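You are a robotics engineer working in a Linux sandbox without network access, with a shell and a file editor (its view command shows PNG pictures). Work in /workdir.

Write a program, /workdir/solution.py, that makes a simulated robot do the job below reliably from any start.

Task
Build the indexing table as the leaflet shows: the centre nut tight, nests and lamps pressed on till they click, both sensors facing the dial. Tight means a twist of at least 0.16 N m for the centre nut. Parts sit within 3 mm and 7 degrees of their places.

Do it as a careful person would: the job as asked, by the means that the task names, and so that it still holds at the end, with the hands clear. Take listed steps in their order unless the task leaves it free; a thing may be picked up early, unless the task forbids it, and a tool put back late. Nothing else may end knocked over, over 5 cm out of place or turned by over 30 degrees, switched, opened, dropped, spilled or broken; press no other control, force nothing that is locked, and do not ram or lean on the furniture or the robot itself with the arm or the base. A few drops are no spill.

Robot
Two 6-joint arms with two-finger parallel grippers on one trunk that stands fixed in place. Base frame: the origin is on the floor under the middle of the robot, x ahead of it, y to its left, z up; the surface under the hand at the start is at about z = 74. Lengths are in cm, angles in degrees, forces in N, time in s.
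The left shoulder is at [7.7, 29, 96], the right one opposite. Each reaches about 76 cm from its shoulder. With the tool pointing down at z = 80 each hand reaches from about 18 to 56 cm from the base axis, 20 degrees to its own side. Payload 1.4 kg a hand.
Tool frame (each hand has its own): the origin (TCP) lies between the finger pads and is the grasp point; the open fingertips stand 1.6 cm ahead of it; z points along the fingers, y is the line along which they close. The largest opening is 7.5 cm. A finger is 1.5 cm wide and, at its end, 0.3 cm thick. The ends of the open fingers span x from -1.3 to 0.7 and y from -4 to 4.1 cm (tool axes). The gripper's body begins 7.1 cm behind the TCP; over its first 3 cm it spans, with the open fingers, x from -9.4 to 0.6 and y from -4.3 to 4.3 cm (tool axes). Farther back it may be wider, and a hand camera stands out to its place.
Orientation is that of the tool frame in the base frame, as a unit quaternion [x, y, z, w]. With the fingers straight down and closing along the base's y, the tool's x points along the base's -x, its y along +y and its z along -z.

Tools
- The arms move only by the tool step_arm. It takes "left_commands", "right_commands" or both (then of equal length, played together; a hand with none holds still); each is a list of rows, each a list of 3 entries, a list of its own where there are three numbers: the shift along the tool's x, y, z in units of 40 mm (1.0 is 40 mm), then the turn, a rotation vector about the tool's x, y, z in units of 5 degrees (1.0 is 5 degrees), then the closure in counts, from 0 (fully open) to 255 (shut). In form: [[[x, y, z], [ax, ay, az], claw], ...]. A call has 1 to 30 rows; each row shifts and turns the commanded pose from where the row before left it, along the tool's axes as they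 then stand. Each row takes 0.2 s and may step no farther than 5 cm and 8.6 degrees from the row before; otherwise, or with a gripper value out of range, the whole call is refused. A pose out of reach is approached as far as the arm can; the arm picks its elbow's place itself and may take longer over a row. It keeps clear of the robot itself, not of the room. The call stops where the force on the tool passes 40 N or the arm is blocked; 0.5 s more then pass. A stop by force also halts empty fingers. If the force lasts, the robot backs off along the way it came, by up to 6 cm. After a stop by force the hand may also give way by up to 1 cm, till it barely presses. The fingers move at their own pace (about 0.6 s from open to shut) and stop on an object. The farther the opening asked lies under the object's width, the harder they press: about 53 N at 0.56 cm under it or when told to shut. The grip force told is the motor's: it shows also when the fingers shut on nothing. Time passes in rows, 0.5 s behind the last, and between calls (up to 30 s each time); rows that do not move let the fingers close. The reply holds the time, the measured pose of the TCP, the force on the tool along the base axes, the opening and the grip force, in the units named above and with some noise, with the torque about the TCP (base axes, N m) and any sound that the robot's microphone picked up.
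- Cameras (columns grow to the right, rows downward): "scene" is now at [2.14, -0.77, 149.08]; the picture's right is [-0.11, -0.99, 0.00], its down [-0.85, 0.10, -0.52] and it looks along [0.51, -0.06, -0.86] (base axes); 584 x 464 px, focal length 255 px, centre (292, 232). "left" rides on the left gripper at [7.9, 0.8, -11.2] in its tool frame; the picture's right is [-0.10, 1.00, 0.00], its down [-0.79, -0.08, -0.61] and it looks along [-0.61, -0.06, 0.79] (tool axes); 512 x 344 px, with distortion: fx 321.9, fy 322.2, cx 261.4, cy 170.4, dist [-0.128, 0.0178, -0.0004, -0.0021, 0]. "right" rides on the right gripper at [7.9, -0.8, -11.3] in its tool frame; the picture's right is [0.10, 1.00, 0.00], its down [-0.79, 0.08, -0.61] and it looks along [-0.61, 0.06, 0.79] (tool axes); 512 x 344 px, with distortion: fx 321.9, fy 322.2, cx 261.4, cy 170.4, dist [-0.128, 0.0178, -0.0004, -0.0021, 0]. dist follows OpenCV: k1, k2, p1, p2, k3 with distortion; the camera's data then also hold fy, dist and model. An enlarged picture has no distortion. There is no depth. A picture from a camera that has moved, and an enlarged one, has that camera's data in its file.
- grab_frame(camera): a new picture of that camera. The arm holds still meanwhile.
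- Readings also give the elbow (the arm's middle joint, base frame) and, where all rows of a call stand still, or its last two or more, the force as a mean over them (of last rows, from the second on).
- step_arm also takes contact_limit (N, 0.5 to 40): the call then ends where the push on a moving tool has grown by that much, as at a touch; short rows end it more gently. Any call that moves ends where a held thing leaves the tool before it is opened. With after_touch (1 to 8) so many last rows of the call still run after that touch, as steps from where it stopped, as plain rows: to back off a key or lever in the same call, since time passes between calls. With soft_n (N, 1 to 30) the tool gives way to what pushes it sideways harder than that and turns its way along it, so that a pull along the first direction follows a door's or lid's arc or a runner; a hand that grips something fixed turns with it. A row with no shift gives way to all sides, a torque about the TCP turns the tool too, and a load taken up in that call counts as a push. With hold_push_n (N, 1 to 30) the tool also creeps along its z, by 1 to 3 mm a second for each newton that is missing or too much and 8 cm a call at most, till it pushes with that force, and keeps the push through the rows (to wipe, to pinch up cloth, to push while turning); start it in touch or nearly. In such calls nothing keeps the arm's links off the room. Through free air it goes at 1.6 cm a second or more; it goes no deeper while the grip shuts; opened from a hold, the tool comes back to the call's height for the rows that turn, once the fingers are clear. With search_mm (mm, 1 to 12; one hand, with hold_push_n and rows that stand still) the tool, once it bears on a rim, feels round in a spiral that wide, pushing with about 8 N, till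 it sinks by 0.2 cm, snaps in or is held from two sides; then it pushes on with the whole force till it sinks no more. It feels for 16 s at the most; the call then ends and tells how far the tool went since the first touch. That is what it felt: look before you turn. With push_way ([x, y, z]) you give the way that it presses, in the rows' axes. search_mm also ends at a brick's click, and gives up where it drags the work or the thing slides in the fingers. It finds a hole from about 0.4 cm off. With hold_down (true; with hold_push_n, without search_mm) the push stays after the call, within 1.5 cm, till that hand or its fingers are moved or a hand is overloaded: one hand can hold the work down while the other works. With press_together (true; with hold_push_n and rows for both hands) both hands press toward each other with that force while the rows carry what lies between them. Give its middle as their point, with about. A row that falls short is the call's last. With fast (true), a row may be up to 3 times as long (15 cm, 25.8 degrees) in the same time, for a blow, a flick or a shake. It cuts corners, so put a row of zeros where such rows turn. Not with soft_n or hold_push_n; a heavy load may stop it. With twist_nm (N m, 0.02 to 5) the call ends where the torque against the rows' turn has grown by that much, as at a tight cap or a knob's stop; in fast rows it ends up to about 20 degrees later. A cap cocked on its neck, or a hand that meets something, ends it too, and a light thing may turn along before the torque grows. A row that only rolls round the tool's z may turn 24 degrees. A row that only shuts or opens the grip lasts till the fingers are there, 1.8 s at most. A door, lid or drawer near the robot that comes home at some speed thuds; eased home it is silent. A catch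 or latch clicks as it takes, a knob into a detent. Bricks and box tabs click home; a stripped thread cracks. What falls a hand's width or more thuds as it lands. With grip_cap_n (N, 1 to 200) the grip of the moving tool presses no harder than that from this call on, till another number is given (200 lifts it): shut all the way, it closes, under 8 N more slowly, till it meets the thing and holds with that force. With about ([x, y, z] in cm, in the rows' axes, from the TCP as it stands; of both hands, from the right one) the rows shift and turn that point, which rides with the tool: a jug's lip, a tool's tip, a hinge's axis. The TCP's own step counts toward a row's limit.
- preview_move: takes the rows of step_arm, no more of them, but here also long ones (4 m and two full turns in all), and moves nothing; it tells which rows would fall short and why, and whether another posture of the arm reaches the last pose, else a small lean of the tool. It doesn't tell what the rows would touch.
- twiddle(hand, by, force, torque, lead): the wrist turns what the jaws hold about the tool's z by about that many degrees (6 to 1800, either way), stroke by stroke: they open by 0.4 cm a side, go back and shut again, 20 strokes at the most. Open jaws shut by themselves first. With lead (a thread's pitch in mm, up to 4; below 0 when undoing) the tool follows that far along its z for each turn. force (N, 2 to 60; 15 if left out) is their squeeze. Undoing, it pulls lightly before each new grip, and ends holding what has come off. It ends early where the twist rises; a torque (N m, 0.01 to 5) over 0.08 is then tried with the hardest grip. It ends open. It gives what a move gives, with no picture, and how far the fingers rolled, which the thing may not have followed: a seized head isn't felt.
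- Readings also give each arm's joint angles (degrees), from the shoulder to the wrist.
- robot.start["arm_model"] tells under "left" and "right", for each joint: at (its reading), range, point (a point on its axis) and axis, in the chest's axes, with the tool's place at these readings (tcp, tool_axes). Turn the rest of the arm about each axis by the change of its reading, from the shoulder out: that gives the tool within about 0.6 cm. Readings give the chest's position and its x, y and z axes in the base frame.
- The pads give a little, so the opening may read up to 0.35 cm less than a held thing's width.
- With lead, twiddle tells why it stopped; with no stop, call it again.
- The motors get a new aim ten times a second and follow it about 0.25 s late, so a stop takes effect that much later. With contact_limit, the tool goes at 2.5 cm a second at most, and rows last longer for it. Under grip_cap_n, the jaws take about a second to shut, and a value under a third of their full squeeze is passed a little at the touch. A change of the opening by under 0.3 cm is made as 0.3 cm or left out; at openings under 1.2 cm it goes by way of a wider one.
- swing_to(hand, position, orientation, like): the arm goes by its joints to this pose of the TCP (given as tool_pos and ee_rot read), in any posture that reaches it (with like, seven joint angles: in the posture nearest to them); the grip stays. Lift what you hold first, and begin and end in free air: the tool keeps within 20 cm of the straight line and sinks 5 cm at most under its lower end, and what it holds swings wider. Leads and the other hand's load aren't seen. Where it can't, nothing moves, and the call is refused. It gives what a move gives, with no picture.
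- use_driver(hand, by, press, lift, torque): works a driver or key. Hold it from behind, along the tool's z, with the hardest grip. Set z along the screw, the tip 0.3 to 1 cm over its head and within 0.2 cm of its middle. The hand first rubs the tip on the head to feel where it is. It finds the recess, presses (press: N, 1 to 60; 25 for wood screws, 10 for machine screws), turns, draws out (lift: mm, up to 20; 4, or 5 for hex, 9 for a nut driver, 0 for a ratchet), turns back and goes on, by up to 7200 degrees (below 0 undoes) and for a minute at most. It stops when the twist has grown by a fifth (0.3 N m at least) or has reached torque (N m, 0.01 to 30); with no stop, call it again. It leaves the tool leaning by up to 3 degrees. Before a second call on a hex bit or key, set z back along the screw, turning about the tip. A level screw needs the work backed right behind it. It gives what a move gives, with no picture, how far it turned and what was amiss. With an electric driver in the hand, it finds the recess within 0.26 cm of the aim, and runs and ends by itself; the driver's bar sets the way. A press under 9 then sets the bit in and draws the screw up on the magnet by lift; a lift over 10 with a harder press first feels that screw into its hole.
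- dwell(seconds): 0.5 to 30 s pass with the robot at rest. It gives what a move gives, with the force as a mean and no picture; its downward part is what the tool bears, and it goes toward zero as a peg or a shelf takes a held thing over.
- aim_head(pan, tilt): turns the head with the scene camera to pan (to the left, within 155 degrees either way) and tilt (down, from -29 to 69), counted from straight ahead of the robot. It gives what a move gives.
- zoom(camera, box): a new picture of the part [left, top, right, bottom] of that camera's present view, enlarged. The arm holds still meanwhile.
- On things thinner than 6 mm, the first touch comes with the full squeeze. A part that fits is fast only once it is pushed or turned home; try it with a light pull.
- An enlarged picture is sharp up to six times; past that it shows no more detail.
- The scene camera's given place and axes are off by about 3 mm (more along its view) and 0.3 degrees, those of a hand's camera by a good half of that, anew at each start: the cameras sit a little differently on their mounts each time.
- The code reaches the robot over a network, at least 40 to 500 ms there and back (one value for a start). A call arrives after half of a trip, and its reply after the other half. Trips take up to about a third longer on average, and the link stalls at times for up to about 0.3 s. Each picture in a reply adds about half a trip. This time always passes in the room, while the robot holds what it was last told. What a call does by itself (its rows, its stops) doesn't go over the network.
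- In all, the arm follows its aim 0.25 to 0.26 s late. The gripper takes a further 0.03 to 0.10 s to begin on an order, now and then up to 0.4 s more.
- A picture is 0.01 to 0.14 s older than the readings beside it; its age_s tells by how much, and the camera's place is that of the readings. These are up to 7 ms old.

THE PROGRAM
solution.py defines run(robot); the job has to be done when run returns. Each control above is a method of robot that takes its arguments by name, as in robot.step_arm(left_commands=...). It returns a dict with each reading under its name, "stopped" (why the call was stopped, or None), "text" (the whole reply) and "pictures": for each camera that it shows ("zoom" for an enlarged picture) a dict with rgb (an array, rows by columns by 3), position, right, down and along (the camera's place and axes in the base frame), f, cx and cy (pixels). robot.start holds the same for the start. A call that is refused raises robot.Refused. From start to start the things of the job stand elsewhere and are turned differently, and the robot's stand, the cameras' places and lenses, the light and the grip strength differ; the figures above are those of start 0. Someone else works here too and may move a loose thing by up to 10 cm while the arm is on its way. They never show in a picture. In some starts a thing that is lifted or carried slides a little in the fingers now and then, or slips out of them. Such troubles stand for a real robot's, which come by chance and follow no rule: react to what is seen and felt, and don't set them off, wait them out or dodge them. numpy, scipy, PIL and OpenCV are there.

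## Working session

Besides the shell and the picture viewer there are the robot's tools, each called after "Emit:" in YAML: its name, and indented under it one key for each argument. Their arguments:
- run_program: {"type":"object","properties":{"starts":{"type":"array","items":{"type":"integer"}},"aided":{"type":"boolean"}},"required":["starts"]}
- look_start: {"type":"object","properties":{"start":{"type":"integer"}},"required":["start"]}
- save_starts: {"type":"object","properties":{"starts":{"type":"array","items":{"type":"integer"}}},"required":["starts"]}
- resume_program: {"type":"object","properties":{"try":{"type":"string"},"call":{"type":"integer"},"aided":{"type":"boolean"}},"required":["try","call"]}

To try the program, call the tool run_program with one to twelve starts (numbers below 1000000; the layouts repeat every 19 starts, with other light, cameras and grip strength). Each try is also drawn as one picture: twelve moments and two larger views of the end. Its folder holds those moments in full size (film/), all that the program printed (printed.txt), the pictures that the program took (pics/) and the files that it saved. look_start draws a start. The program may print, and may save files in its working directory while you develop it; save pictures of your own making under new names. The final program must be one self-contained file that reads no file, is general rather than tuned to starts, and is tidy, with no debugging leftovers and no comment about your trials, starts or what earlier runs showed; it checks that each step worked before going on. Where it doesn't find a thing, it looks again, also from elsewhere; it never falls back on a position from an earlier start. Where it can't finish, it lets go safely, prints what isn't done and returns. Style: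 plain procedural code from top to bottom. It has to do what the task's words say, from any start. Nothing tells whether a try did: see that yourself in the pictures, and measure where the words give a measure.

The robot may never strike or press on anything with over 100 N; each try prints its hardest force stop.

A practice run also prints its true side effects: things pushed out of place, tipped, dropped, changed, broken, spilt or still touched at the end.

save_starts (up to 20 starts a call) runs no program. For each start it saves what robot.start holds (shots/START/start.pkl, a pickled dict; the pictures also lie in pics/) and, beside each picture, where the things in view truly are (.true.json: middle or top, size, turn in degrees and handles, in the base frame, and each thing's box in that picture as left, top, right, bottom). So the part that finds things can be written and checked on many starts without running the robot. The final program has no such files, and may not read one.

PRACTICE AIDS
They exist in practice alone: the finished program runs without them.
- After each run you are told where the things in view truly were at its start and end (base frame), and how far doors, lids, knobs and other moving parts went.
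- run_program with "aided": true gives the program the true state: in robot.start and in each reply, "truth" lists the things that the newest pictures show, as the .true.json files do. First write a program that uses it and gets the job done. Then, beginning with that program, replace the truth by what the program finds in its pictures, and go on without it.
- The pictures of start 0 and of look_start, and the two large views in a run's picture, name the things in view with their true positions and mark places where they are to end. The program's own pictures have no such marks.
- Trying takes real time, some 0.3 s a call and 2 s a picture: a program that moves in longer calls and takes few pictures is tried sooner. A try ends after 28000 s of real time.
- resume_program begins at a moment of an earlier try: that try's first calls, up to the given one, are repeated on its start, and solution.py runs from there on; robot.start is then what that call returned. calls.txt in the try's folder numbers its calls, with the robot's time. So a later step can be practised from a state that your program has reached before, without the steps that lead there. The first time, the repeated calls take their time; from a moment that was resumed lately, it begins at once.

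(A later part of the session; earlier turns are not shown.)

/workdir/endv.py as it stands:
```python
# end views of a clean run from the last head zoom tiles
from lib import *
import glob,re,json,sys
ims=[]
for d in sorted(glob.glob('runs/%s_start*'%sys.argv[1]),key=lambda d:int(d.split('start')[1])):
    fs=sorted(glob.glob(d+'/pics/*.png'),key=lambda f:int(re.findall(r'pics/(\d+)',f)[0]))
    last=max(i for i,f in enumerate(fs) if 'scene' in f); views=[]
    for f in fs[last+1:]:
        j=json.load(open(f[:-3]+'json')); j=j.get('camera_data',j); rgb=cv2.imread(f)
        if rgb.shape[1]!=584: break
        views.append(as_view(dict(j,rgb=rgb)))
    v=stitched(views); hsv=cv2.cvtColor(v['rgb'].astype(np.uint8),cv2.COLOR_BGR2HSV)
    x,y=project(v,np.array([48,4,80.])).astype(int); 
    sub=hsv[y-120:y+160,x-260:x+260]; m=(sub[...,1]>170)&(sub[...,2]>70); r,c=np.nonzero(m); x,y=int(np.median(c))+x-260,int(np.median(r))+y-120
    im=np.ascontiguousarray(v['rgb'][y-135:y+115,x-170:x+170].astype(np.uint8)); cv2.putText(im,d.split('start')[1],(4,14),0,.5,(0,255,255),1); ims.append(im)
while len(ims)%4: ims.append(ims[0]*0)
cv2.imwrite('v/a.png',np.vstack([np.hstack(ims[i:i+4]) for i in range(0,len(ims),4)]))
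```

Emit:
run_program:
  starts: [252,253,254,255,256,257,258,259,260,261,262,263]

```text
start 252: the program ran to its end; ended at 1483 s after 990 calls; force stops 0; side effects: none; picture: runs/045_start252/film.png
truly, at the start (base frame, cm): short bush middle [34.3, -13.0, 74.6], turned 39.0 degrees; tall bush middle [37.5, 18.3, 74.9], turned -6.0 degrees; drive crank middle [33.7, -28.8, 75.4], turned -89.0 degrees; star wheel middle [37.6, 29.9, 75.8], turned -140.0 degrees; dial plate middle [58.3, 45.2, 75.1], turned 14.0 degrees; red workpiece middle [58.8, -27.6, 75.2], turned 70.0 degrees; yellow workpiece middle [43.2, -35.9, 75.2], turned 5.0 degrees; green workpiece middle [64.6, -14.0, 75.2], turned -93.0 degrees; blue workpiece middle [42.4, -49.1, 75.2], turned 24.0 degrees; sensor post middle [37.6, 46.8, 77.6], turned 44.0 degrees; light sensor middle [35.3, 41.1, 75.4], turned -49.0 degrees; sensor post middle [48.2, 30.0, 77.6], turned -61.0 degrees; light sensor middle [54.2, 20.2, 75.4], turned -102.0 degrees; centre nut middle [43.8, 42.2, 74.8], turned 142.0 degrees; dial nest middle [43.8, -42.2, 74.9], turned 116.0 degrees; dial nest middle [50.9, -33.9, 74.9], turned 145.0 degrees
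truly, at the end (base frame, cm): short bush middle [46.0, -5.0, 77.2], turned -35.0 degrees; tall bush middle [46.0, 2.0, 77.5], turned -81.0 degrees; drive crank middle [46.0, -6.0, 79.2], turned -90.0 degrees; star wheel middle [46.0, 2.0, 80.2], turned -91.0 degrees; dial plate middle [46.0, 2.0, 82.1], turned -1.0 degrees; red workpiece middle [40.6, 2.1, 83.9], turned 32.0 degrees; yellow workpiece middle [45.9, -3.5, 83.9], turned -80.0 degrees; green workpiece middle [51.4, 1.9, 83.9], turned -95.0 degrees; blue workpiece middle [46.2, 7.4, 83.9], turned 166.0 degrees; light sensor middle [46.0, 11.1, 84.2], turned 1.0 degrees; sensor post middle [46.0, 11.6, 80.2], turned -89.0 degrees; light sensor middle [55.1, 2.0, 84.2], turned -90.0 degrees; centre nut middle [46.0, 2.0, 84.1], turned 172.0 degrees; dial nest middle [51.4, 1.9, 82.6], turned -110.0 degrees; dial nest middle [45.9, -3.4, 82.6], turned 114.0 degrees; dial nest middle [40.6, 2.1, 82.6], turned 105.0 degrees
The indexing table is built.

start 253: the program ran to its end; ended at 1690 s after 1104 calls; force stops 0; side effects: none; picture: runs/045_start253/film.png
truly, at the start (base frame, cm): short bush middle [33.1, -18.0, 74.6], turned 91.0 degrees; tall bush middle [33.9, 6.9, 74.9], turned -50.0 degrees; drive crank middle [38.6, -57.1, 75.4], turned 58.0 degrees; star wheel middle [38.2, 16.6, 75.8], turned -76.0 degrees; dial plate middle [53.8, 20.1, 75.1], turned -173.0 degrees; red workpiece middle [49.0, -43.9, 75.2], turned -79.0 degrees; yellow workpiece middle [38.9, -39.6, 75.2], turned -14.0 degrees; blue workpiece middle [32.1, -43.5, 75.2], turned 18.0 degrees; sensor post middle [38.7, 29.5, 77.6], turned -54.0 degrees; sensor post middle [54.3, 38.9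, 77.6], turned -3.0 degrees; light sensor middle [62.1, 6.1, 75.4], turned -103.0 degrees; centre nut middle [31.6, -0.1, 74.8], turned -174.0 degrees; dial nest middle [31.5, -33.8, 74.9], turned -133.0 degrees; dial nest middle [40.8, -30.3, 74.9], turned 66.0 degrees; dial nest middle [55.4, -58.8, 74.9], turned 143.0 degrees; dial nest middle [63.1, -18.7, 74.9], turned -78.0 degrees
truly, at the end (base frame, cm): short bush middle [46.0, -15.0, 77.2], turned -85.0 degrees; tall bush middle [46.0, -8.0, 77.5], turned 116.0 degrees; drive crank middle [46.0, -16.0, 79.2], turned -90.0 degrees; star wheel middle [46.0, -8.0, 80.2], turned -90.0 degrees; dial plate middle [46.0, -8.0, 82.1], turned 180.0 degrees; red workpiece middle [40.5, -8.0, 83.9], turned 101.0 degrees; yellow workpiece middle [45.9, -13.5, 83.9], turned -29.0 degrees; green workpiece middle [51.3, -8.1, 83.9], turned 100.0 degrees; blue workpiece middle [46.0, -2.7, 83.9], turned -28.0 degrees; sensor post middle [46.0, 1.6, 80.2], turned -90.0 degrees; light sensor middle [55.1, -8.0, 84.2], turned -91.0 degrees; sensor post middle [55.6, -8.0, 80.2], turned -1.0 degrees; light sensor middle [46.0, 1.2, 84.2], turned 1.0 degrees; centre nut middle [46.0, -8.0, 84.1], turned -134.0 degrees; dial nest middle [46.0, -2.6, 82.6], turned 118.0 degrees; dial nest middle [51.4, -8.1, 82.6], turned -173.0 degrees
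short bush: it isn't where it was
The indexing table is built.

start 254: the program ran to its end; ended at 1652 s after 1092 calls; force stops 0; side effects: none; picture: runs/045_start254/film.png
truly, at the start (base frame, cm): short bush middle [62.8, -21.2, 74.6], turned -5.0 degrees; tall bush middle [48.5, 46.2, 74.9], turned 120.0 degrees; drive crank middle [34.7, -27.3, 75.4], turned -38.0 degrees; star wheel middle [60.8, 18.5, 75.8], turned -140.0 degrees; dial plate middle [64.8, 36.7, 75.1], turned -30.0 degrees; red workpiece middle [55.5, -45.6, 75.2], turned -148.0 degrees; yellow workpiece middle [32.0, -41.0, 75.2], turned 109.0 degrees; green workpiece middle [38.3, -46.6, 75.2], turned 141.0 degrees; blue workpiece middle [60.2, -35.9, 75.2], turned -28.0 degrees; sensor post middle [36.9, 30.2, 77.6], turned 13.0 degrees; light sensor middle [34.3, 41.1, 75.4], turned 116.0 degrees; sensor post middle [45.6, 17.2, 77.6], turned 44.0 degrees; light sensor middle [48.3, 32.2, 75.4], turned 170.0 degrees; centre nut middle [39.2, 49.4, 74.8], turned 14.0 degrees; dial nest middle [54.7, -20.3, 74.9], turned 168.0 degrees; dial nest middle [47.6, -48.0, 74.9], turned -164.0 degrees
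truly, at the end (base frame, cm): short bush middle [46.0, -5.0, 77.2], turned 49.0 degrees; tall bush middle [46.0, 2.0, 77.5], turned -31.0 degrees; drive crank middle [46.0, -6.0, 79.2], turned -90.0 degrees; star wheel middle [46.0, 2.0, 80.2], turned 179.0 degrees; dial plate middle [46.0, 2.0, 82.1], turned -91.0 degrees; red workpiece middle [40.6, 2.1, 83.9], turned -139.0 degrees; yellow workpiece middle [45.8, -3.5, 83.9], turned 59.0 degrees; green workpiece middle [51.4, 1.8, 83.9], turned 96.0 degrees; blue workpiece middle [46.1, 7.3, 83.9], turned -10.0 degrees; sensor post middle [55.6, 2.0, 80.2], turned 90.0 degrees; light sensor middle [46.0, 11.2, 84.2], turned 0.0 degrees; sensor post middle [46.0, 11.6, 80.2], turned 90.0 degrees; light sensor middle [55.2, 1.9, 84.2], turned -90.0 degrees; centre nut middle [46.0, 2.0, 84.1], turned -48.0 degrees; dial nest middle [45.9, -3.4, 82.6], turned 146.0 degrees; dial nest middle [46.1, 7.4, 82.6], turned 170.0 degrees
dial: it isn't where it was
The indexing table is built.

start 255: the program ran to its end; ended at 1374 s after 984 calls; force stops 0; side effects: none; picture: runs/045_start255/film.png
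truly, at the start (base frame, cm): short bush middle [31.3, 1.0, 74.6], turned -121.0 degrees; tall bush middle [31.9, -7.8, 74.9], turned -52.0 degrees; drive crank middle [35.3, -41.1, 75.4], turned -112.0 degrees; star wheel middle [35.7, 26.9, 75.8], turned 13.0 degrees; dial plate middle [53.5, 29.0, 75.1], turned -82.0 degrees; red workpiece middle [54.6, -28.1, 75.2], turned -84.0 degrees; yellow workpiece middle [39.7, -26.0, 75.2], turned -140.0 degrees; green workpiece middle [32.1, -21.4, 75.2], turned 100.0 degrees; blue workpiece middle [65.9, -47.1, 75.2], turned 86.0 degrees; sensor post middle [37.0, 44.2, 77.6], turned 77.0 degrees; light sensor middle [35.4, 36.5, 75.4], turned 98.0 degrees; sensor post middle [42.4, 40.9, 77.6], turned 138.0 degrees; light sensor middle [41.7, 50.2, 75.4], turned -78.0 degrees; centre nut middle [77.0, 24.4, 74.8], turned -59.0 degrees; dial nest middle [54.8, -22.3, 74.9], turned 78.0 degrees; dial nest middle [43.9, -19.3, 74.9], turned -40.0 degrees
truly, at the end (base frame, cm): short bush middle [46.0, -5.0, 77.2], turned -176.0 degrees; tall bush middle [46.0, 2.0, 77.5], turned 38.0 degrees; drive crank middle [46.0, -6.0, 79.2], turned -90.0 degrees; star wheel middle [46.0, 2.0, 80.2], turned -1.0 degrees; dial plate middle [46.0, 2.0, 82.1], turned -2.0 degrees; red workpiece middle [40.6, 2.2, 83.9], turned -128.0 degrees; yellow workpiece middle [45.9, -3.5, 83.9], turned 141.0 degrees; green workpiece middle [51.4, 1.8, 83.9], turned 120.0 degrees; blue workpiece middle [46.2, 7.4, 83.9], turned 173.0 degrees; sensor post middle [46.0, 11.6, 80.2], turned -180.0 degrees; light sensor middle [46.0, 11.1, 84.2], turned 0.0 degrees; sensor post middle [55.6, 2.0, 80.2], turned 180.0 degrees; light sensor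 middle [55.2, 2.0, 84.2], turned -90.0 degrees; centre nut middle [46.0, 2.0, 84.1], turned -29.0 degrees; dial nest middle [51.4, 1.8, 82.6], turned 155.0 degrees; dial nest middle [40.6, 2.1, 82.6], turned 29.0 degrees
crank: it isn't where it was
The indexing table is built.

start 256: the program ran to its end; ended at 497 s after 364 calls; force stops 0; side effects: none; picture: runs/045_start256/film.png
truly, at the start (base frame, cm): short bush middle [50.0, -51.8, 74.6], turned 142.0 degrees; tall bush middle [31.1, 2.3, 74.9], turned 6.0 degrees; drive crank middle [30.7, -21.2, 75.4], turned -136.0 degrees; star wheel middle [31.9, 14.2, 75.8], turned 83.0 degrees; dial plate middle [54.0, 22.6, 75.1], turned -160.0 degrees; red workpiece middle [32.3, -39.8, 75.2], turned -116.0 degrees; yellow workpiece middle [41.1, -49.3, 75.2], turned -32.0 degrees; green workpiece middle [33.9, -10.1, 75.2], turned -136.0 degrees; blue workpiece middle [39.3, -35.8, 75.2], turned 45.0 degrees; sensor post middle [43.1, 43.3, 77.6], turned 78.0 degrees; light sensor middle [62.3, 44.7, 75.4], turned -113.0 degrees; sensor post middle [40.6, 20.0, 77.6], turned 122.0 degrees; light sensor middle [67.7, 0.4, 75.4], turned -106.0 degrees; centre nut middle [61.5, 4.4, 74.8], turned -110.0 degrees; dial nest middle [67.1, -37.1, 74.9], turned -125.0 degrees; dial nest middle [32.9, -32.4, 74.9], turned 26.0 degrees
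truly, at the end (base frame, cm): tall bush middle [46.0, -3.0, 77.5], turned -5.0 degrees; drive crank middle [46.0, -11.0, 79.2], turned -90.0 degrees; star wheel middle [46.0, -3.0, 80.2], turned -90.0 degrees; dial plate middle [46.0, -3.0, 82.1], turned -90.0 degrees; red workpiece middle [32.3, -39.8, 75.2], turned -116.0 degrees; yellow workpiece middle [41.1, -49.3, 75.2], turned -32.0 degrees; green workpiece middle [33.9, -10.1, 75.2], turned -136.0 degrees; blue workpiece middle [39.3, -35.8, 75.2], turned 45.0 degrees; sensor post middle [43.1, 43.3, 77.6], turned 78.0 degrees; light sensor middle [62.3, 44.7, 75.4], turned -113.0 degrees; sensor post middle [40.6, 20.0, 77.6], turned 122.0 degrees; light sensor middle [67.7, 0.4, 75.4], turned -106.0 degrees; centre nut middle [60.9, -1.1, 74.8], turned -115.0 degrees; dial nest middle [67.1, -37.1, 74.9], turned -125.0 degrees; dial nest middle [32.9, -32.4, 74.9], turned 26.0 degrees; dial nest middle [62.7, -20.0, 74.9], turned -165.0 degrees
centre nut: it isn't where it was
centre nut: no hand gets at it
centre nut: no hand gets at it
centre nut: no hand gets at it
centre nut: no hand gets at it
centre nut: no hand gets at it
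centre nut: no hand gets at it
Not done: centre nut, nest for blue, nest for green, nest for yellow, nest for red, blue workpiece, green workpiece, yellow workpiece, red workpiece, far post, left post, far sensor, left sensor, green lamp, red lamp

start 257: the program ran to its end; ended at 1479 s after 1022 calls; force stops 1, the hardest at 40 N; side effects: none; picture: runs/045_start257/film.png
truly, at the start (base frame, cm): short bush middle [41.4, -20.5, 74.6], turned -68.0 degrees; tall bush middle [40.8, 17.9, 74.9], turned 43.0 degrees; drive crank middle [37.8, -48.2, 75.4], turned 167.0 degrees; star wheel middle [37.9, 34.0, 75.8], turned -140.0 degrees; dial plate middle [56.4, 23.9, 75.1], turned -171.0 degrees; red workpiece middle [66.5, -41.7, 75.2], turned -50.0 degrees; yellow workpiece middle [53.7, -47.6, 75.2], turned 110.0 degrees; green workpiece middle [33.7, -16.6, 75.2], turned 168.0 degrees; blue workpiece middle [44.0, -32.7, 75.2], turned 51.0 degrees; sensor post middle [68.0, 46.6, 77.6], turned -84.0 degrees; light sensor middle [51.9, 45.3, 75.4], turned -81.0 degrees; sensor post middle [69.0, 41.8, 77.6], turned 170.0 degrees; light sensor middle [58.1, 35.8, 75.4], turned 107.0 degrees; centre nut middle [34.9, 18.4, 74.8], turned -43.0 degrees; dial nest middle [68.5, -34.6, 74.9], turned -165.0 degrees; dial nest middle [55.5, -19.8, 74.9], turned 35.0 degrees
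truly, at the end (base frame, cm): short bush middle [46.0, -5.0, 77.2], turned 143.0 degrees; tall bush middle [46.0, 2.0, 77.5], turned -124.0 degrees; drive crank middle [46.0, -6.0, 79.2], turned -90.0 degrees; star wheel middle [46.0, 2.0, 80.2], turned 89.0 degrees; dial plate middle [46.0, 2.0, 82.1], turned 179.0 degrees; red workpiece middle [40.6, 2.1, 83.9], turned -72.0 degrees; yellow workpiece middle [45.9, -3.4, 83.9], turned -41.0 degrees; green workpiece middle [51.4, 1.9, 83.9], turned -134.0 degrees; blue workpiece middle [46.1, 7.4, 83.9], turned 115.0 degrees; sensor post middle [55.6, 2.0, 80.2], turned -89.0 degrees; light sensor middle [55.2, 1.9, 84.2], turned -89.0 degrees; sensor post middle [46.0, 11.6, 80.2], turned 90.0 degrees; light sensor middle [46.0, 11.1, 84.2], turned 0.0 degrees; centre nut middle [46.0, 2.0, 84.1], turned 17.0 degrees; dial nest middle [40.6, 2.1, 82.6], turned 156.0 degrees; dial nest middle [45.9, -3.4, 82.6], turned -145.0 degrees
The indexing table is built.

start 258: the program ran to its end; ended at 1495 s after 1018 calls; force stops 0; side effects: none; picture: runs/045_start258/film.png
truly, at the start (base frame, cm): short bush middle [43.5, -19.5, 74.6], turned 153.0 degrees; tall bush middle [62.8, -1.2, 74.9], turned 15.0 degrees; drive crank middle [34.4, -31.2, 75.4], turned 15.0 degrees; star wheel middle [38.5, 21.8, 75.8], turned 89.0 degrees; dial plate middle [54.7, 27.7, 75.1], turned -39.0 degrees; red workpiece middle [46.7, -45.8, 75.2], turned -170.0 degrees; yellow workpiece middle [39.8, -40.5, 75.2], turned 173.0 degrees; green workpiece middle [56.7, -45.9, 75.2], turned 173.0 degrees; blue workpiece middle [61.2, -26.8, 75.2], turned 124.0 degrees; sensor post middle [30.4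, 14.6, 77.6], turned 162.0 degrees; light sensor middle [64.0, 47.4, 75.4], turned 156.0 degrees; sensor post middle [32.9, 48.2, 77.6], turned 53.0 degrees; light sensor middle [50.7, 47.1, 75.4], turned -135.0 degrees; centre nut middle [37.2, 34.0, 74.8], turned -82.0 degrees; dial nest middle [61.2, -34.0, 74.9], turned 117.0 degrees; dial nest middle [31.3, -8.6, 74.9], turned -134.0 degrees
truly, at the end (base frame, cm): short bush middle [46.0, -5.0, 77.2], turned 7.0 degrees; tall bush middle [46.0, 2.0, 77.5], turned 12.0 degrees; drive crank middle [46.0, -6.0, 79.2], turned -91.0 degrees; star wheel middle [46.0, 2.0, 80.2], turned 90.0 degrees; dial plate middle [46.0, 2.0, 82.1], turned 0.0 degrees; red workpiece middle [40.5, 2.0, 83.9], turned 115.0 degrees; yellow workpiece middle [45.9, -3.5, 83.9], turned 123.0 degrees; green workpiece middle [51.4, 1.9, 83.9], turned -179.0 degrees; blue workpiece middle [46.0, 7.4, 83.9], turned 137.0 degrees; sensor post middle [46.0, 11.6, 80.2], turned -180.0 degrees; light sensor middle [46.0, 11.2, 84.2], turned 0.0 degrees; light sensor middle [55.2, 1.9, 84.2], turned -88.0 degrees; centre nut middle [46.0, 2.0, 84.1], turned -102.0 degrees; dial nest middle [51.4, 1.9, 82.6], turned 175.0 degrees; dial nest middle [46.0, 7.4, 82.6], turned -47.0 degrees; dial nest middle [45.9, -3.4, 82.6], turned -83.0 degrees
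star wheel: it isn't where it was
The indexing table is built.

start 259: the program ran to its end; ended at 1596 s after 1031 calls; force stops 0; side effects: none; picture: runs/045_start259/film.png
truly, at the start (base frame, cm): short bush middle [52.4, -29.2, 74.6], turned -20.0 degrees; tall bush middle [48.5, 40.7, 74.9], turned 51.0 degrees; drive crank middle [51.5, -48.7, 75.4], turned 150.0 degrees; star wheel middle [69.4, 44.6, 75.8], turned -176.0 degrees; dial plate middle [54.0, 23.5, 75.1], turned -158.0 degrees; red workpiece middle [30.6, -26.8, 75.2], turned 171.0 degrees; yellow workpiece middle [31.0, -13.9, 75.2], turned -132.0 degrees; green workpiece middle [69.9, -25.3, 75.2], turned -64.0 degrees; blue workpiece middle [67.7, -37.0, 75.2], turned 21.0 degrees; sensor post middle [37.7, 24.8, 77.6], turned -41.0 degrees; light sensor middle [70.6, 30.4, 75.4], turned 138.0 degrees; sensor post middle [42.7, 38.9, 77.6], turned 84.0 degrees; light sensor middle [47.8, 48.8, 75.4], turned -20.0 degrees; centre nut middle [33.2, 12.5, 74.8], turned 32.0 degrees; dial nest middle [44.7, -23.8, 74.9], turned 64.0 degrees; dial nest middle [33.2, -45.6, 74.9], turned 116.0 degrees
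truly, at the end (base frame, cm): short bush middle [46.0, -5.0, 77.2], turned -150.0 degrees; tall bush middle [46.0, 2.0, 77.5], turned -67.0 degrees; drive crank middle [46.0, -6.0, 79.2], turned -90.0 degrees; dial plate middle [46.0, 2.0, 82.1], turned 180.0 degrees; red workpiece middle [40.6, 2.0, 83.9], turned 105.0 degrees; yellow workpiece middle [46.0, -3.4, 83.9], turned 139.0 degrees; green workpiece middle [51.5, 1.9, 83.9], turned -65.0 degrees; blue workpiece middle [46.0, 7.4, 83.9], turned 111.0 degrees; sensor post middle [46.0, 11.6, 80.2], turned -179.0 degrees; light sensor middle [46.0, 11.2, 84.2], turned 1.0 degrees; sensor post middle [55.6, 2.0, 80.2], turned 1.0 degrees; light sensor middle [55.2, 2.0, 84.2], turned -90.0 degrees; centre nut middle [46.0, 2.0, 84.1], turned 82.0 degrees; dial nest middle [51.4, 2.0, 82.6], turned 169.0 degrees; dial nest middle [46.0, -3.4, 82.6], turned 57.0 degrees; dial nest middle [40.6, 2.0, 82.6], turned -30.0 degrees
tall bush: it isn't where it was
The indexing table is built.

start 260: the program ran to its end; ended at 1666 s after 1085 calls; force stops 0; side effects: none; picture: runs/045_start260/film.png
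truly, at the start (base frame, cm): short bush middle [59.7, -23.4, 74.6], turned 17.0 degrees; tall bush middle [39.3, 49.5, 74.9], turned -65.0 degrees; drive crank middle [73.4, -18.3, 75.4], turned -36.0 degrees; star wheel middle [40.6, 57.9, 75.8], turned 165.0 degrees; dial plate middle [55.9, 37.3, 75.1], turned 139.0 degrees; red workpiece middle [40.4, -8.6, 75.2], turned -50.0 degrees; yellow workpiece middle [70.6, -35.8, 75.2], turned 157.0 degrees; green workpiece middle [64.3, 13.8, 75.2], turned -130.0 degrees; blue workpiece middle [32.7, -19.9, 75.2], turned 144.0 degrees; sensor post middle [57.1, 58.7, 77.6], turned -92.0 degrees; light sensor middle [51.2, 53.8, 75.4], turned -16.0 degrees; sensor post middle [34.3, 32.6, 77.6], turned -158.0 degrees; light sensor middle [34.7, 40.4, 75.4], turned 109.0 degrees; centre nut middle [33.4, 10.3, 74.8], turned 126.0 degrees; dial nest middle [47.7, -16.4, 74.9], turned -160.0 degrees; dial nest middle [45.6, -31.1, 74.9], turned -63.0 degrees
truly, at the end (base frame, cm): short bush middle [46.0, 5.0, 77.2], turned 102.0 degrees; tall bush middle [46.0, 12.0, 77.5], turned 135.0 degrees; drive crank middle [46.0, 4.0, 79.2], turned -90.0 degrees; star wheel middle [46.0, 12.0, 80.2], turned 0.0 degrees; dial plate middle [46.0, 12.0, 82.1], turned -90.0 degrees; red workpiece middle [40.6, 12.1, 83.9], turned 126.0 degrees; yellow workpiece middle [46.0, 6.7, 83.9], turned -163.0 degrees; green workpiece middle [51.4, 12.0, 83.9], turned -132.0 degrees; blue workpiece middle [46.1, 17.4, 83.9], turned -129.0 degrees; sensor post middle [46.0, 21.6, 80.2], turned -180.0 degrees; light sensor middle [55.2, 12.0, 84.2], turned -90.0 degrees; sensor post middle [55.6, 12.0, 80.2], turned -90.0 degrees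; light sensor middle [46.0, 21.2, 84.2], turned 0.0 degrees; centre nut middle [46.0, 12.0, 84.1], turned -64.0 degrees; dial nest middle [51.4, 12.0, 82.6], turned 0.0 degrees; dial nest middle [40.6, 12.1, 82.6], turned 7.0 degrees
red lamp: it isn't where it was
The indexing table is built.

start 261: the program ran to its end; ended at 1664 s after 1048 calls; force stops 0; side effects: none; picture: runs/045_start261/film.png
truly, at the start (base frame, cm): short bush middle [58.5, -23.3, 74.6], turned -75.0 degrees; tall bush middle [30.3, -2.2, 74.9], turned -41.0 degrees; drive crank middle [47.3, -25.4, 75.4], turned -6.0 degrees; star wheel middle [36.0, 36.0, 75.8], turned -74.0 degrees; dial plate middle [51.4, 34.5, 75.1], turned 0.0 degrees; red workpiece middle [70.8, -17.1, 75.2], turned -170.0 degrees; yellow workpiece middle [46.9, -12.8, 75.2], turned 138.0 degrees; green workpiece middle [65.6, 3.1, 75.2], turned -15.0 degrees; blue workpiece middle [51.4, -38.7, 75.2], turned -6.0 degrees; sensor post middle [41.6, 55.0, 77.6], turned 84.0 degrees; light sensor middle [36.0, 55.8, 75.4], turned -52.0 degrees; sensor post middle [31.0, 48.0, 77.6], turned 19.0 degrees; light sensor middle [66.3, 53.5, 75.4], turned 82.0 degrees; centre nut middle [62.1, 27.7, 74.8], turned -96.0 degrees; dial nest middle [58.6, -16.6, 74.9], turned 161.0 degrees; dial nest middle [62.3, 12.0, 74.9], turned 175.0 degrees
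truly, at the end (base frame, cm): drive crank middle [46.0, 4.0, 79.2], turned -90.0 degrees; star wheel middle [46.0, 12.0, 80.2], turned -180.0 degrees; dial plate middle [46.0, 12.0, 82.1], turned 0.0 degrees; red workpiece middle [40.6, 12.0, 83.9], turned -145.0 degrees; yellow workpiece middle [46.0, 6.6, 83.9], turned 59.0 degrees; green workpiece middle [51.4, 12.0, 83.9], turned -8.0 degrees; blue workpiece middle [45.9, 17.4, 83.9], turned -180.0 degrees; sensor post middle [55.6, 12.0, 80.2], turned 0.0 degrees; light sensor middle [55.1, 11.9, 84.2], turned -90.0 degrees; sensor post middle [46.0, 21.6, 80.2], turned 90.0 degrees; light sensor middle [46.0, 21.2, 84.2], turned 0.0 degrees; centre nut middle [46.0, 12.0, 84.1], turned -76.0 degrees; dial nest middle [46.0, 6.6, 82.6], turned -144.0 degrees; dial nest middle [40.6, 12.0, 82.6], turned -174.0 degrees; dial nest middle [46.0, 17.4, 82.6], turned -173.0 degrees; dial nest middle [51.4, 12.0, 82.6], turned -17.0 degrees
blue workpiece: it isn't where it was
The indexing table is built.

start 262: the program ran to its end; ended at 1547 s after 1067 calls; force stops 0; side effects: none; picture: runs/045_start262/film.png
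truly, at the start (base frame, cm): short bush middle [33.1, -18.5, 74.6], turned -138.0 degrees; tall bush middle [41.2, 43.3, 74.9], turned -98.0 degrees; drive crank middle [35.9, -28.4, 75.4], turned 28.0 degrees; star wheel middle [33.9, 27.1, 75.8], turned -155.0 degrees; dial plate middle [56.6, 25.1, 75.1], turned 175.0 degrees; red workpiece middle [55.2, -26.3, 75.2], turned 167.0 degrees; yellow workpiece middle [54.5, -34.8, 75.2], turned -81.0 degrees; green workpiece middle [49.0, -28.7, 75.2], turned 92.0 degrees; blue workpiece middle [38.2, -41.7, 75.2], turned 173.0 degrees; sensor post middle [35.1, 17.5, 77.6], turned 136.0 degrees; light sensor middle [44.8, 21.2, 75.4], turned 47.0 degrees; sensor post middle [43.2, 32.9, 77.6], turned -38.0 degrees; centre nut middle [33.0, 9.9, 74.8], turned -164.0 degrees; dial nest middle [61.9, -12.4, 74.9], turned -168.0 degrees; dial nest middle [32.8, -1.2, 74.9], turned -147.0 degrees; dial nest middle [52.8, -44.3, 74.9], turned 101.0 degrees
truly, at the end (base frame, cm): short bush middle [46.0, -5.0, 77.2], turned 22.0 degrees; drive crank middle [46.0, -6.0, 79.2], turned -90.0 degrees; star wheel middle [46.0, 2.0, 80.2], turned 90.0 degrees; dial plate middle [46.0, 2.0, 82.1], turned 179.0 degrees; red workpiece middle [40.6, 2.1, 83.9], turned 70.0 degrees; yellow workpiece middle [46.0, -3.4, 83.9], turned -135.0 degrees; green workpiece middle [51.4, 2.0, 83.9], turned 32.0 degrees; blue workpiece middle [46.0, 7.3, 83.9], turned 132.0 degrees; sensor post middle [55.6, 2.0, 80.2], turned 90.0 degrees; light sensor middle [46.0, 11.2, 84.2], turned 0.0 degrees; sensor post middle [46.0, 11.6, 80.2], turned -90.0 degrees; light sensor middle [55.1, 2.0, 84.2], turned -90.0 degrees; centre nut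 middle [46.0, 2.0, 84.1], turned -104.0 degrees; dial nest middle [40.6, 2.0, 82.6], turned 146.0 degrees; dial nest middle [46.0, 7.4, 82.6], turned 78.0 degrees; dial nest middle [46.0, -3.4, 82.6], turned -55.0 degrees
The indexing table is built.

start 263: the program ran to its end; ended at 1725 s after 1146 calls; force stops 0; side effects: none; picture: runs/045_start263/film.png
truly, at the start (base frame, cm): short bush middle [39.2, -14.2, 74.6], turned 106.0 degrees; tall bush middle [37.7, 12.8, 74.9], turned 161.0 degrees; drive crank middle [59.5, -34.2, 75.4], turned -101.0 degrees; star wheel middle [38.3, 32.3, 75.8], turned 39.0 degrees; dial plate middle [55.3, 36.1, 75.1], turned -94.0 degrees; red workpiece middle [46.3, -21.6, 75.2], turned 128.0 degrees; yellow workpiece middle [40.8, -26.2, 75.2], turned -174.0 degrees; green workpiece middle [50.1, -14.3, 75.2], turned -56.0 degrees; blue workpiece middle [42.5, -48.6, 75.2], turned -170.0 degrees; sensor post middle [40.2, 21.5, 77.6], turned -69.0 degrees; light sensor middle [68.9, 38.5, 75.4], turned 98.0 degrees; sensor post middle [70.5, 51.4, 77.6], turned -29.0 degrees; light sensor middle [41.9, 43.2, 75.4], turned -10.0 degrees; centre nut middle [55.2, 55.4, 74.8], turned -15.0 degrees; dial nest middle [36.6, -0.8, 74.9], turned -103.0 degrees; dial nest middle [67.8, -17.5, 74.9], turned 52.0 degrees
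truly, at the end (base frame, cm): short bush middle [51.0, 0.0, 77.2], turned -134.0 degrees; tall bush middle [51.0, 7.0, 77.5], turned 26.0 degrees; drive crank middle [51.0, -1.0, 79.2], turned -90.0 degrees; star wheel middle [51.0, 7.0, 80.2], turned 90.0 degrees; dial plate middle [51.0, 7.0, 82.1], turned -90.0 degrees; red workpiece middle [45.6, 7.0, 83.9], turned 66.0 degrees; yellow workpiece middle [51.0, 1.6, 83.9], turned 114.0 degrees; green workpiece middle [56.4, 7.0, 83.9], turned -59.0 degrees; blue workpiece middle [51.0, 12.4, 83.9], turned 174.0 degrees; sensor post middle [60.6, 7.0, 80.2], turned 0.0 degrees; light sensor middle [51.0, 16.1, 84.2], turned 0.0 degrees; sensor post middle [51.0, 16.6, 80.2], turned 0.0 degrees; light sensor middle [60.2, 7.0, 84.2], turned -90.0 degrees; centre nut middle [51.0, 7.0, 84.1], turned -35.0 degrees; dial nest middle [51.0, 12.4, 82.6], turned 131.0 degrees; dial nest middle [51.0, 1.6, 82.6], turned 90.0 degrees
The indexing table is built.
```

```bash
cd /workdir; python3 endv.py 045; cat src/6_plan.py
```

```text
# ---------------------------------------------------------------- keeping clear and choosing grips

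CELL = 0.25
GRID_CORNER = np.array([-20, -110.0])
GRID_SHAPE = (880, 520)
TRUNK = [prism(rectangle(36, 110), 0, 85, None)]

# Grips: the tool's tilt and roll, how high the part is taken (0 to 1), and how far short of its middle.
GRIP_TILTS, GRIP_ROLLS, GRIP_HEIGHTS, GRIP_SHORTS = np.transpose(
    [(tilt, 0, height, 0) for tilt in np.r_[-40, -35, -30:0:10, 0:30:5, 30:45:2.5, 45:56:5] for height in (0, 0.5, 1)]
    + [(tilt, 0, height, short) for tilt in np.r_[42:67:1.5] for short in (0, 0.3, 0.6, 0.9, 1.2)
       for height in (0.5, 1) if height == 1 or short < 1]
    + [(way * tilt, 0, height, 0) for tilt in range(70, 171, 10) for way in (1, -1)
       for height in (0, 1) if height == 0 or tilt > 110]
    + [(90, roll, 0, 0) for roll in (90, -90)])
FROM_THE_SIDE = np.abs(GRIP_TILTS) >= 70    # grips for a part that has fallen over
BEARING_STEP = 5
BEARINGS = np.arange(0, 360, BEARING_STEP)
JAW_PLAY = 1.6      # how much wider than a part the jaws stand while they go round it
HOVER = 3.0
AWKWARD = 15        # the cost from which on a plan is a last resort
TALLEST = 7.2       # of the loose parts: an empty hand travels above them, wherever they stand


def solids_of(parts):
    return [solid for part in parts if part.pose is not None for solid in placed(KINDS[part.kind].model, part.pose)]


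def scenery(job, *without):
    """The solids of the base plate and of all parts that lie somewhere."""
    return placed(BASE, job.base) + solids_of(part for part in job.parts if all(part is not other for other in without))


def furniture(job):
    """The robot's trunk, and stairs that cover the leaning leaflet."""
    return TRUNK + [prism(rectangle(2, 43), 0, min(3.4 * (stair + 1), 27), None, job.leaflet @ flat(2 * stair + 0.7))
                    for stair in range(9)]


def height_map(solids):
    """The height of some solids over each cell of the bench."""
    shapes = [(apply(solid["pose"], solid["corners"]), solid["planes"] is not None) for solid in solids]
    ground = np.full(GRID_SHAPE, BENCH_Z, np.float32)
    for corners, convex in sorted(shapes, key=lambda shape: shape[0][..., 2].max()):
        paint(ground, (corners[..., :2] - GRID_CORNER) / CELL, float(corners[..., 2].max()), convex)
    return ground


def widened(ground, margin):
    size = 2 * int(round(margin / CELL)) + 1
    return cv2.dilate(ground, cv2.getStructuringElement(cv2.MORPH_ELLIPSE, (size, size)))


def grounds_of(job, solids, roomy=0.9):
    """Height maps of some solids with a tight, a roomy and a wide margin."""
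    ground = height_map(solids + furniture(job))
    return [widened(ground, margin) for margin in (0.25, roomy, 2.0)]


def headroom(ground, poses, points):
    """For each pose, the least height of the points over the ground."""
    to_cells = (np.diag([1 / CELL, 1 / CELL, 1, 1]) @ flat(*(CELL / 2 - GRID_CORNER)) @ poses)[:, :3].astype(np.float32)
    points, rooms = np.c_[points, np.ones(len(points))].T.astype(np.float32), [np.zeros(0)]
    for first in range(0, len(poses), 100):
        x, y, z = (to_cells[first:first + 100, axis] @ points for axis in range(3))
        cells = np.clip(y, 0, GRID_SHAPE[0] - 1).astype(np.int32) * GRID_SHAPE[1]
        cells += np.clip(x, 0, GRID_SHAPE[1] - 1).astype(np.int32)
        rooms.append((z - ground.take(cells)).min(1))
    return np.concatenate(rooms)


def travel(job, arm, goal):
    """Takes the tool to a pose: straight up, across just over all that is in the way, straight down."""
    start = tool_pose(arm)
    ends = motor_angles(arm, [start, goal])
    poses = true_pose(arm, np.linspace(*ends, int(np.abs(ends[1] - ends[0]).max() / 1.5) + 2), arm.errors)
    points = np.r_[finger_points(arm.gap), finger_points(max(arm.gap, arm.asked_gap)), arm.body]
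    ground = widened(height_map(scenery(job) + furniture(job)), 2.5)
    if arm.load is None:
        ground = np.maximum(ground, BENCH_Z + TALLEST)
    else:
        points = np.r_[points, apply(arm.hold, KINDS[arm.load.kind].corners)]
    lift = np.maximum(0, 2.2 - headroom(ground, poses, points))
    heights = maximum_filter1d(poses[:, 2, 3] + lift, 5, mode="nearest")
    poses[:, 2, 3] = np.minimum(np.maximum.accumulate(heights), np.maximum.accumulate(heights[::-1])[::-1])
    for leg in (line(start, poses[0]), poses, line(poses[-1], goal)):
        if len(leg) > 1:
            follow(job, arm, leg, 4.0 if arm.load is None else 3.0)


def grips_of(kind):
    """Tool poses in a part's frame: a row for each grip, a column for each bearing."""
    R = tool_turn(BEARINGS[None], GRIP_TILTS[:, None]) @ rot("z", GRIP_ROLLS[:, None])
    pad = R @ PAD + GRIP_SHORTS[:, None, None] * rot("z", BEARINGS)[..., 0]
    lowest = (R @ FINGERS[1]["corners"].T)[..., 2, :].min(-1)
    tips = KINDS[kind].tips[0] + GRIP_HEIGHTS[:, None] * min(np.ptp(KINDS[kind].tips), 1.2)
    sides = KINDS[kind].height * (0.5 - 0.25 * GRIP_HEIGHTS[:, None])
    heights = np.where(FROM_THE_SIDE[:, None], sides - pad[..., 2], tips - lowest)
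    return frame(np.stack([-pad[..., 0], -pad[..., 1], heights], -1), R)


def strain(arm, poses):
    """A cost that grows toward the limits of the arm, and is infinite at them."""
    joints, stretch = wanted_angles(arm, poses)
    room = np.minimum(joints - JOINT_RANGE[0], JOINT_RANGE[1] - joints)
    room = np.c_[room - 4, (FULL_STRETCH - stretch) * 5]
    cost = 1.5 * (np.maximum(0, 1 - room / 15) ** 2).sum(1)
    return cost + np.select([room.min(1) < -1.5, room.min(1) < 0], [np.inf, AWKWARD])


def pose_costs(arm, kind, poses, grounds, rise):
    """How awkward each tool pose is for gripping a part or letting it go, coming from so far above."""
    tilt, slant = -np.degrees(np.arcsin(np.clip(poses[:, 2, :2], -1, 1))).T
    cost = np.maximum(strain(arm, poses), strain(arm, raised(poses, rise))) + (tilt / np.where(tilt < 0, 25, 45)) ** 2
    cost += np.where((np.abs(slant) < 25) & (poses[:, 2, 2] < 0), (slant / 10) ** 2, np.inf)
    usable = np.flatnonzero(np.isfinite(cost))
    tight, roomy, wide = grounds
    fingers = np.vstack([finger_points(KINDS[kind].width + spare) for spare in (2 * CELL, JAW_PLAY)])
    for ground, points, needed, penalty in ((tight, fingers, -0.1, np.inf), (tight, arm.body, 0, np.inf),
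                                            (tight, fingers, 0.05, AWKWARD), (roomy, arm.body, 0.3, AWKWARD),
                                            (roomy, fingers, 0.05, 0.6), (wide, arm.body, 0.7, 0.6),
                                            (wide, arm.body, 2.0, 0.4), (tight, SIGHT_LINE, 0, 1.5)):
        cost[usable[headroom(ground, poses[usable], points) < needed]] += penalty
        usable = usable[np.isfinite(cost[usable])]
    return cost


def grip_costs(arm, kind, pose, grounds, rise=HOVER):
    poses = (pose @ grips_of(kind)).reshape(-1, 4, 4)
    costs = pose_costs(arm, kind, poses, grounds, rise).reshape(-1, len(BEARINGS))
    shallow = 0.6 * GRIP_HEIGHTS + 2 * GRIP_SHORTS + 3 * GRIP_SHORTS ** 2 + 2 * AWKWARD * (GRIP_SHORTS > 1)
    return costs + shallow[:, None]


def askew(kind, most=0):
    """For each grip, a cost for how far the jaws stand off the part's flats; a sensor's ends are flats too."""
    flats = KINDS[kind].flats
    angle = np.abs(wrapped(BEARINGS, flats)) if flats else np.zeros(len(BEARINGS))
    cost = np.where(angle > most, np.inf, angle / 10 + (angle / 15) ** 2)
    return np.where(GRIP_ROLLS[:, None] == 0, cost, 0 if kind == "sensor" else np.inf)


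def shunned(part, hand):
    """For each grip, a cost for being like one with which this hand has failed at this part."""
    return sum(1.0 * (np.abs(GRIP_TILTS - GRIP_TILTS[row]) < 8)[:, None]
               + 1.0 * (np.abs(wrapped(BEARINGS - BEARINGS[column])) < 20)
               for side, row, column in part.failures if side == hand)


def turns_of(kind):
    """The angles by which a part can be turned and look the same."""
    return np.arange(0, 360, KINDS[kind].turn or BEARING_STEP)


def onward_costs(kind, at_end):
    """For each grip, the least cost at the end of a carry, however the part is turned there."""
    return np.min([np.roll(at_end, turn // BEARING_STEP, 1) for turn in turns_of(kind)], 0)


def from_the_edge(job, points):
    return (np.array([32.5, 65]) - np.abs(apply(inv(job.bench), points)[..., :2])).min(-1)


def free_spots(job, part):
    """Clear places on the bench, near the robot, where a part can be put down and gripped anew."""
    radius = KINDS[part.kind].radius
    ground = height_map(scenery(job, part) + furniture(job))
    room = cv2.distanceTransform((ground <= BENCH_Z).astype(np.uint8), cv2.DIST_L2, 5) * CELL - radius
    rows, columns = np.mgrid[0:GRID_SHAPE[0]:4, 0:GRID_SHAPE[1]:4].reshape(2, -1)
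    spots = np.c_[np.c_[columns, rows] * CELL + GRID_CORNER, np.full(len(rows), BENCH_Z)]
    usable = (from_the_edge(job, spots) > radius + 2.5) & (room[rows, columns] > 1.5)
    spots, cramped = spots[usable], 4 * np.maximum(0, 5 - room[rows, columns][usable])
    left, right = (np.abs(norm(spots[:, :2] - shoulder(hand)[:2]) - 40) for hand in SIDES)
    chosen = []
    for away in (np.maximum(left, right), left, right, left, right):
        chosen.append(spots[(away + cramped).argmin()])
        cramped = cramped + 100 * (norm(spots - chosen[-1]) < 8)
    return chosen


def rests_at(part, spot):
    """The poses in which a part that has fallen over can be laid on a spot: on a side, or as it lies now."""
    kind = KINDS[part.kind]
    rests = [frame(spot + [0, 0, kind.width / 2], R) @ flat(z=-kind.height / 2) for R in ways_to_lie(part.kind, 45)]
    if abs(lean_of(part.pose) - 90) > 15:
        now = frame(R=part.pose[:3, :3]) @ flat(z=-kind.height / 2)
        rests += [flat(*spot, yaw) @ raised(now, -apply(now, kind.corners)[:, 2].min()) for yaw in range(0, 360, 45)]
    return [rest for rest in rests if apply(rest, kind.corners)[:, 2].min() > BENCH_Z - 0.3]


def seat_costs(job, step, grounds):
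    """For each hand, the cost of each grip for putting a step's part on its seat."""
    costs = {}
    for hand, arm in job.arms.items():
        cost = grip_costs(arm, step.kind, seat_of(job, step), grounds, step.rise + HOVER) + askew(step.kind)
        if step.fasten == "screw":
            cost = maximum_filter1d(cost, 100 // BEARING_STEP + 1, axis=1, mode="wrap")
        lever = (np.maximum(0, GRIP_TILTS - (28 if step.fasten else 35)) / 7) ** 2
        lever[(GRIP_SHORTS > 0) | FROM_THE_SIDE] = np.inf
        costs[hand] = onward_costs(step.kind, cost) + lever[:, None]
    return costs


def cheapest(plans):
    return min(plans, key=lambda plan: plan.cost)


def plan_carry(job, part, step=None, solids=None):
    """Chooses a hand and a grip that take a part to a step's seat, or to a spot from where that works.

    Without a step it goes to a spot. A part that has fallen over is stood on the bench first, and
    may before that have to be laid another way round. The plan's cost is infinite where nothing works.
    """
    kind, grips, plans, fallen = part.kind, grips_of(part.kind), [], lean_of(part.pose) > 40
    grounds = grounds_of(job, scenery(job, part) if solids is None else solids)
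    seated = seat_costs(job, step, grounds) if step else dict.fromkeys(SIDES, 0)

    def costs_at(pose):
        return {hand: grip_costs(arm, kind, pose, grounds) + shunned(part, hand) for hand, arm in job.arms.items()}

    def least(costs, onward):
        return min((costs[hand] + askew(kind) + onward[hand]).min() for hand in SIDES)

    def consider(onward, spot, extra, off_flats=0):
        for hand in SIDES:
            costs = here[hand] + askew(kind, off_flats) + onward[hand] + extra
            best = np.unravel_index(costs.argmin(), costs.shape)
            plans.append(SimpleNamespace(cost=costs[best], arm=job.arms[hand], part=part, grip=grips[best], spot=spot,
                                         choice=(hand, *best)))

    def consider_spot(spot, costs, extra):
        extra += 1.5 * (part.moves + 1) + 0.3 * max(0, 8 - from_the_edge(job, spot[:3, 3]))
        consider({hand: onward_costs(kind, costs[hand]) for hand in SIDES}, spot, extra, 30)

    here = costs_at(part.pose)
    consider(seated, None, 0 if step and not fallen else np.inf)
    for spot in free_spots(job, part) if cheapest(plans).cost > 2.5 else ():
        there = costs_at(flat(*spot))
        for yaw in yaws_of(kind):
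            turned = {hand: np.roll(there[hand], -yaw // BEARING_STEP, 1) for hand in SIDES}
            consider_spot(flat(*spot, yaw), turned, least(turned, seated))
        rests = rests_at(part, spot) if fallen else []
        lying = [costs_at(rest) for rest in rests]
        to_stand = [least(costs, {hand: there[hand].min(1, keepdims=True) for hand in SIDES}) + 5 for costs in lying]
        by_way_of = {hand: np.min([onward_costs(kind, costs[hand]) + extra + 5 for costs, extra in zip(lying, to_stand)]
                                  or [np.inf], 0) for hand in SIDES}
        for rest, costs, extra in zip(rests, lying, to_stand):
            consider_spot(rest, costs, min(extra, least(costs, by_way_of)))
    return cheapest(plans)


def deepened(job, arm, part, planned, seen, grip):
    """A grip that falls short of a part's middle, finely varied to get as near to it as room and reach allow."""
    turns, tilts, shorts = np.mgrid[-6:6.1, -3:3.1:0.25, 0:1.55:0.1].reshape(3, -1)
    pad = apply(grip, PAD)
    pads = np.c_[shorts[:, None] * pad[:2] / norm(pad[:2]), np.full(len(shorts), pad[2])]
    grips = frame(R=rot("z", turns)) @ frame(pads, grip[:3, :3] @ rot("y", tilts)) @ frame(-PAD)
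    costs = pose_costs(arm, part.kind, planned @ grips, grounds_of(job, scenery(job, part), 0.5), 0)
    costs += strain(arm, seen @ grips) + 12 * shorts
    log('  deepened', costs.min(), turns[costs.argmin()], tilts[costs.argmin()], shorts[costs.argmin()])
    return grips[costs.argmin()] if np.isfinite(costs.min()) else grip


def turn_costs(job, arm, place, turns, rise):
    """How awkward it is to set the held part at a place, for each of these turns."""
    poses = place @ frame(R=rot("z", turns)) @ inv(arm.hold)
    return pose_costs(arm, arm.load.kind, poses, grounds_of(job, scenery(job)), rise + HOVER)
```

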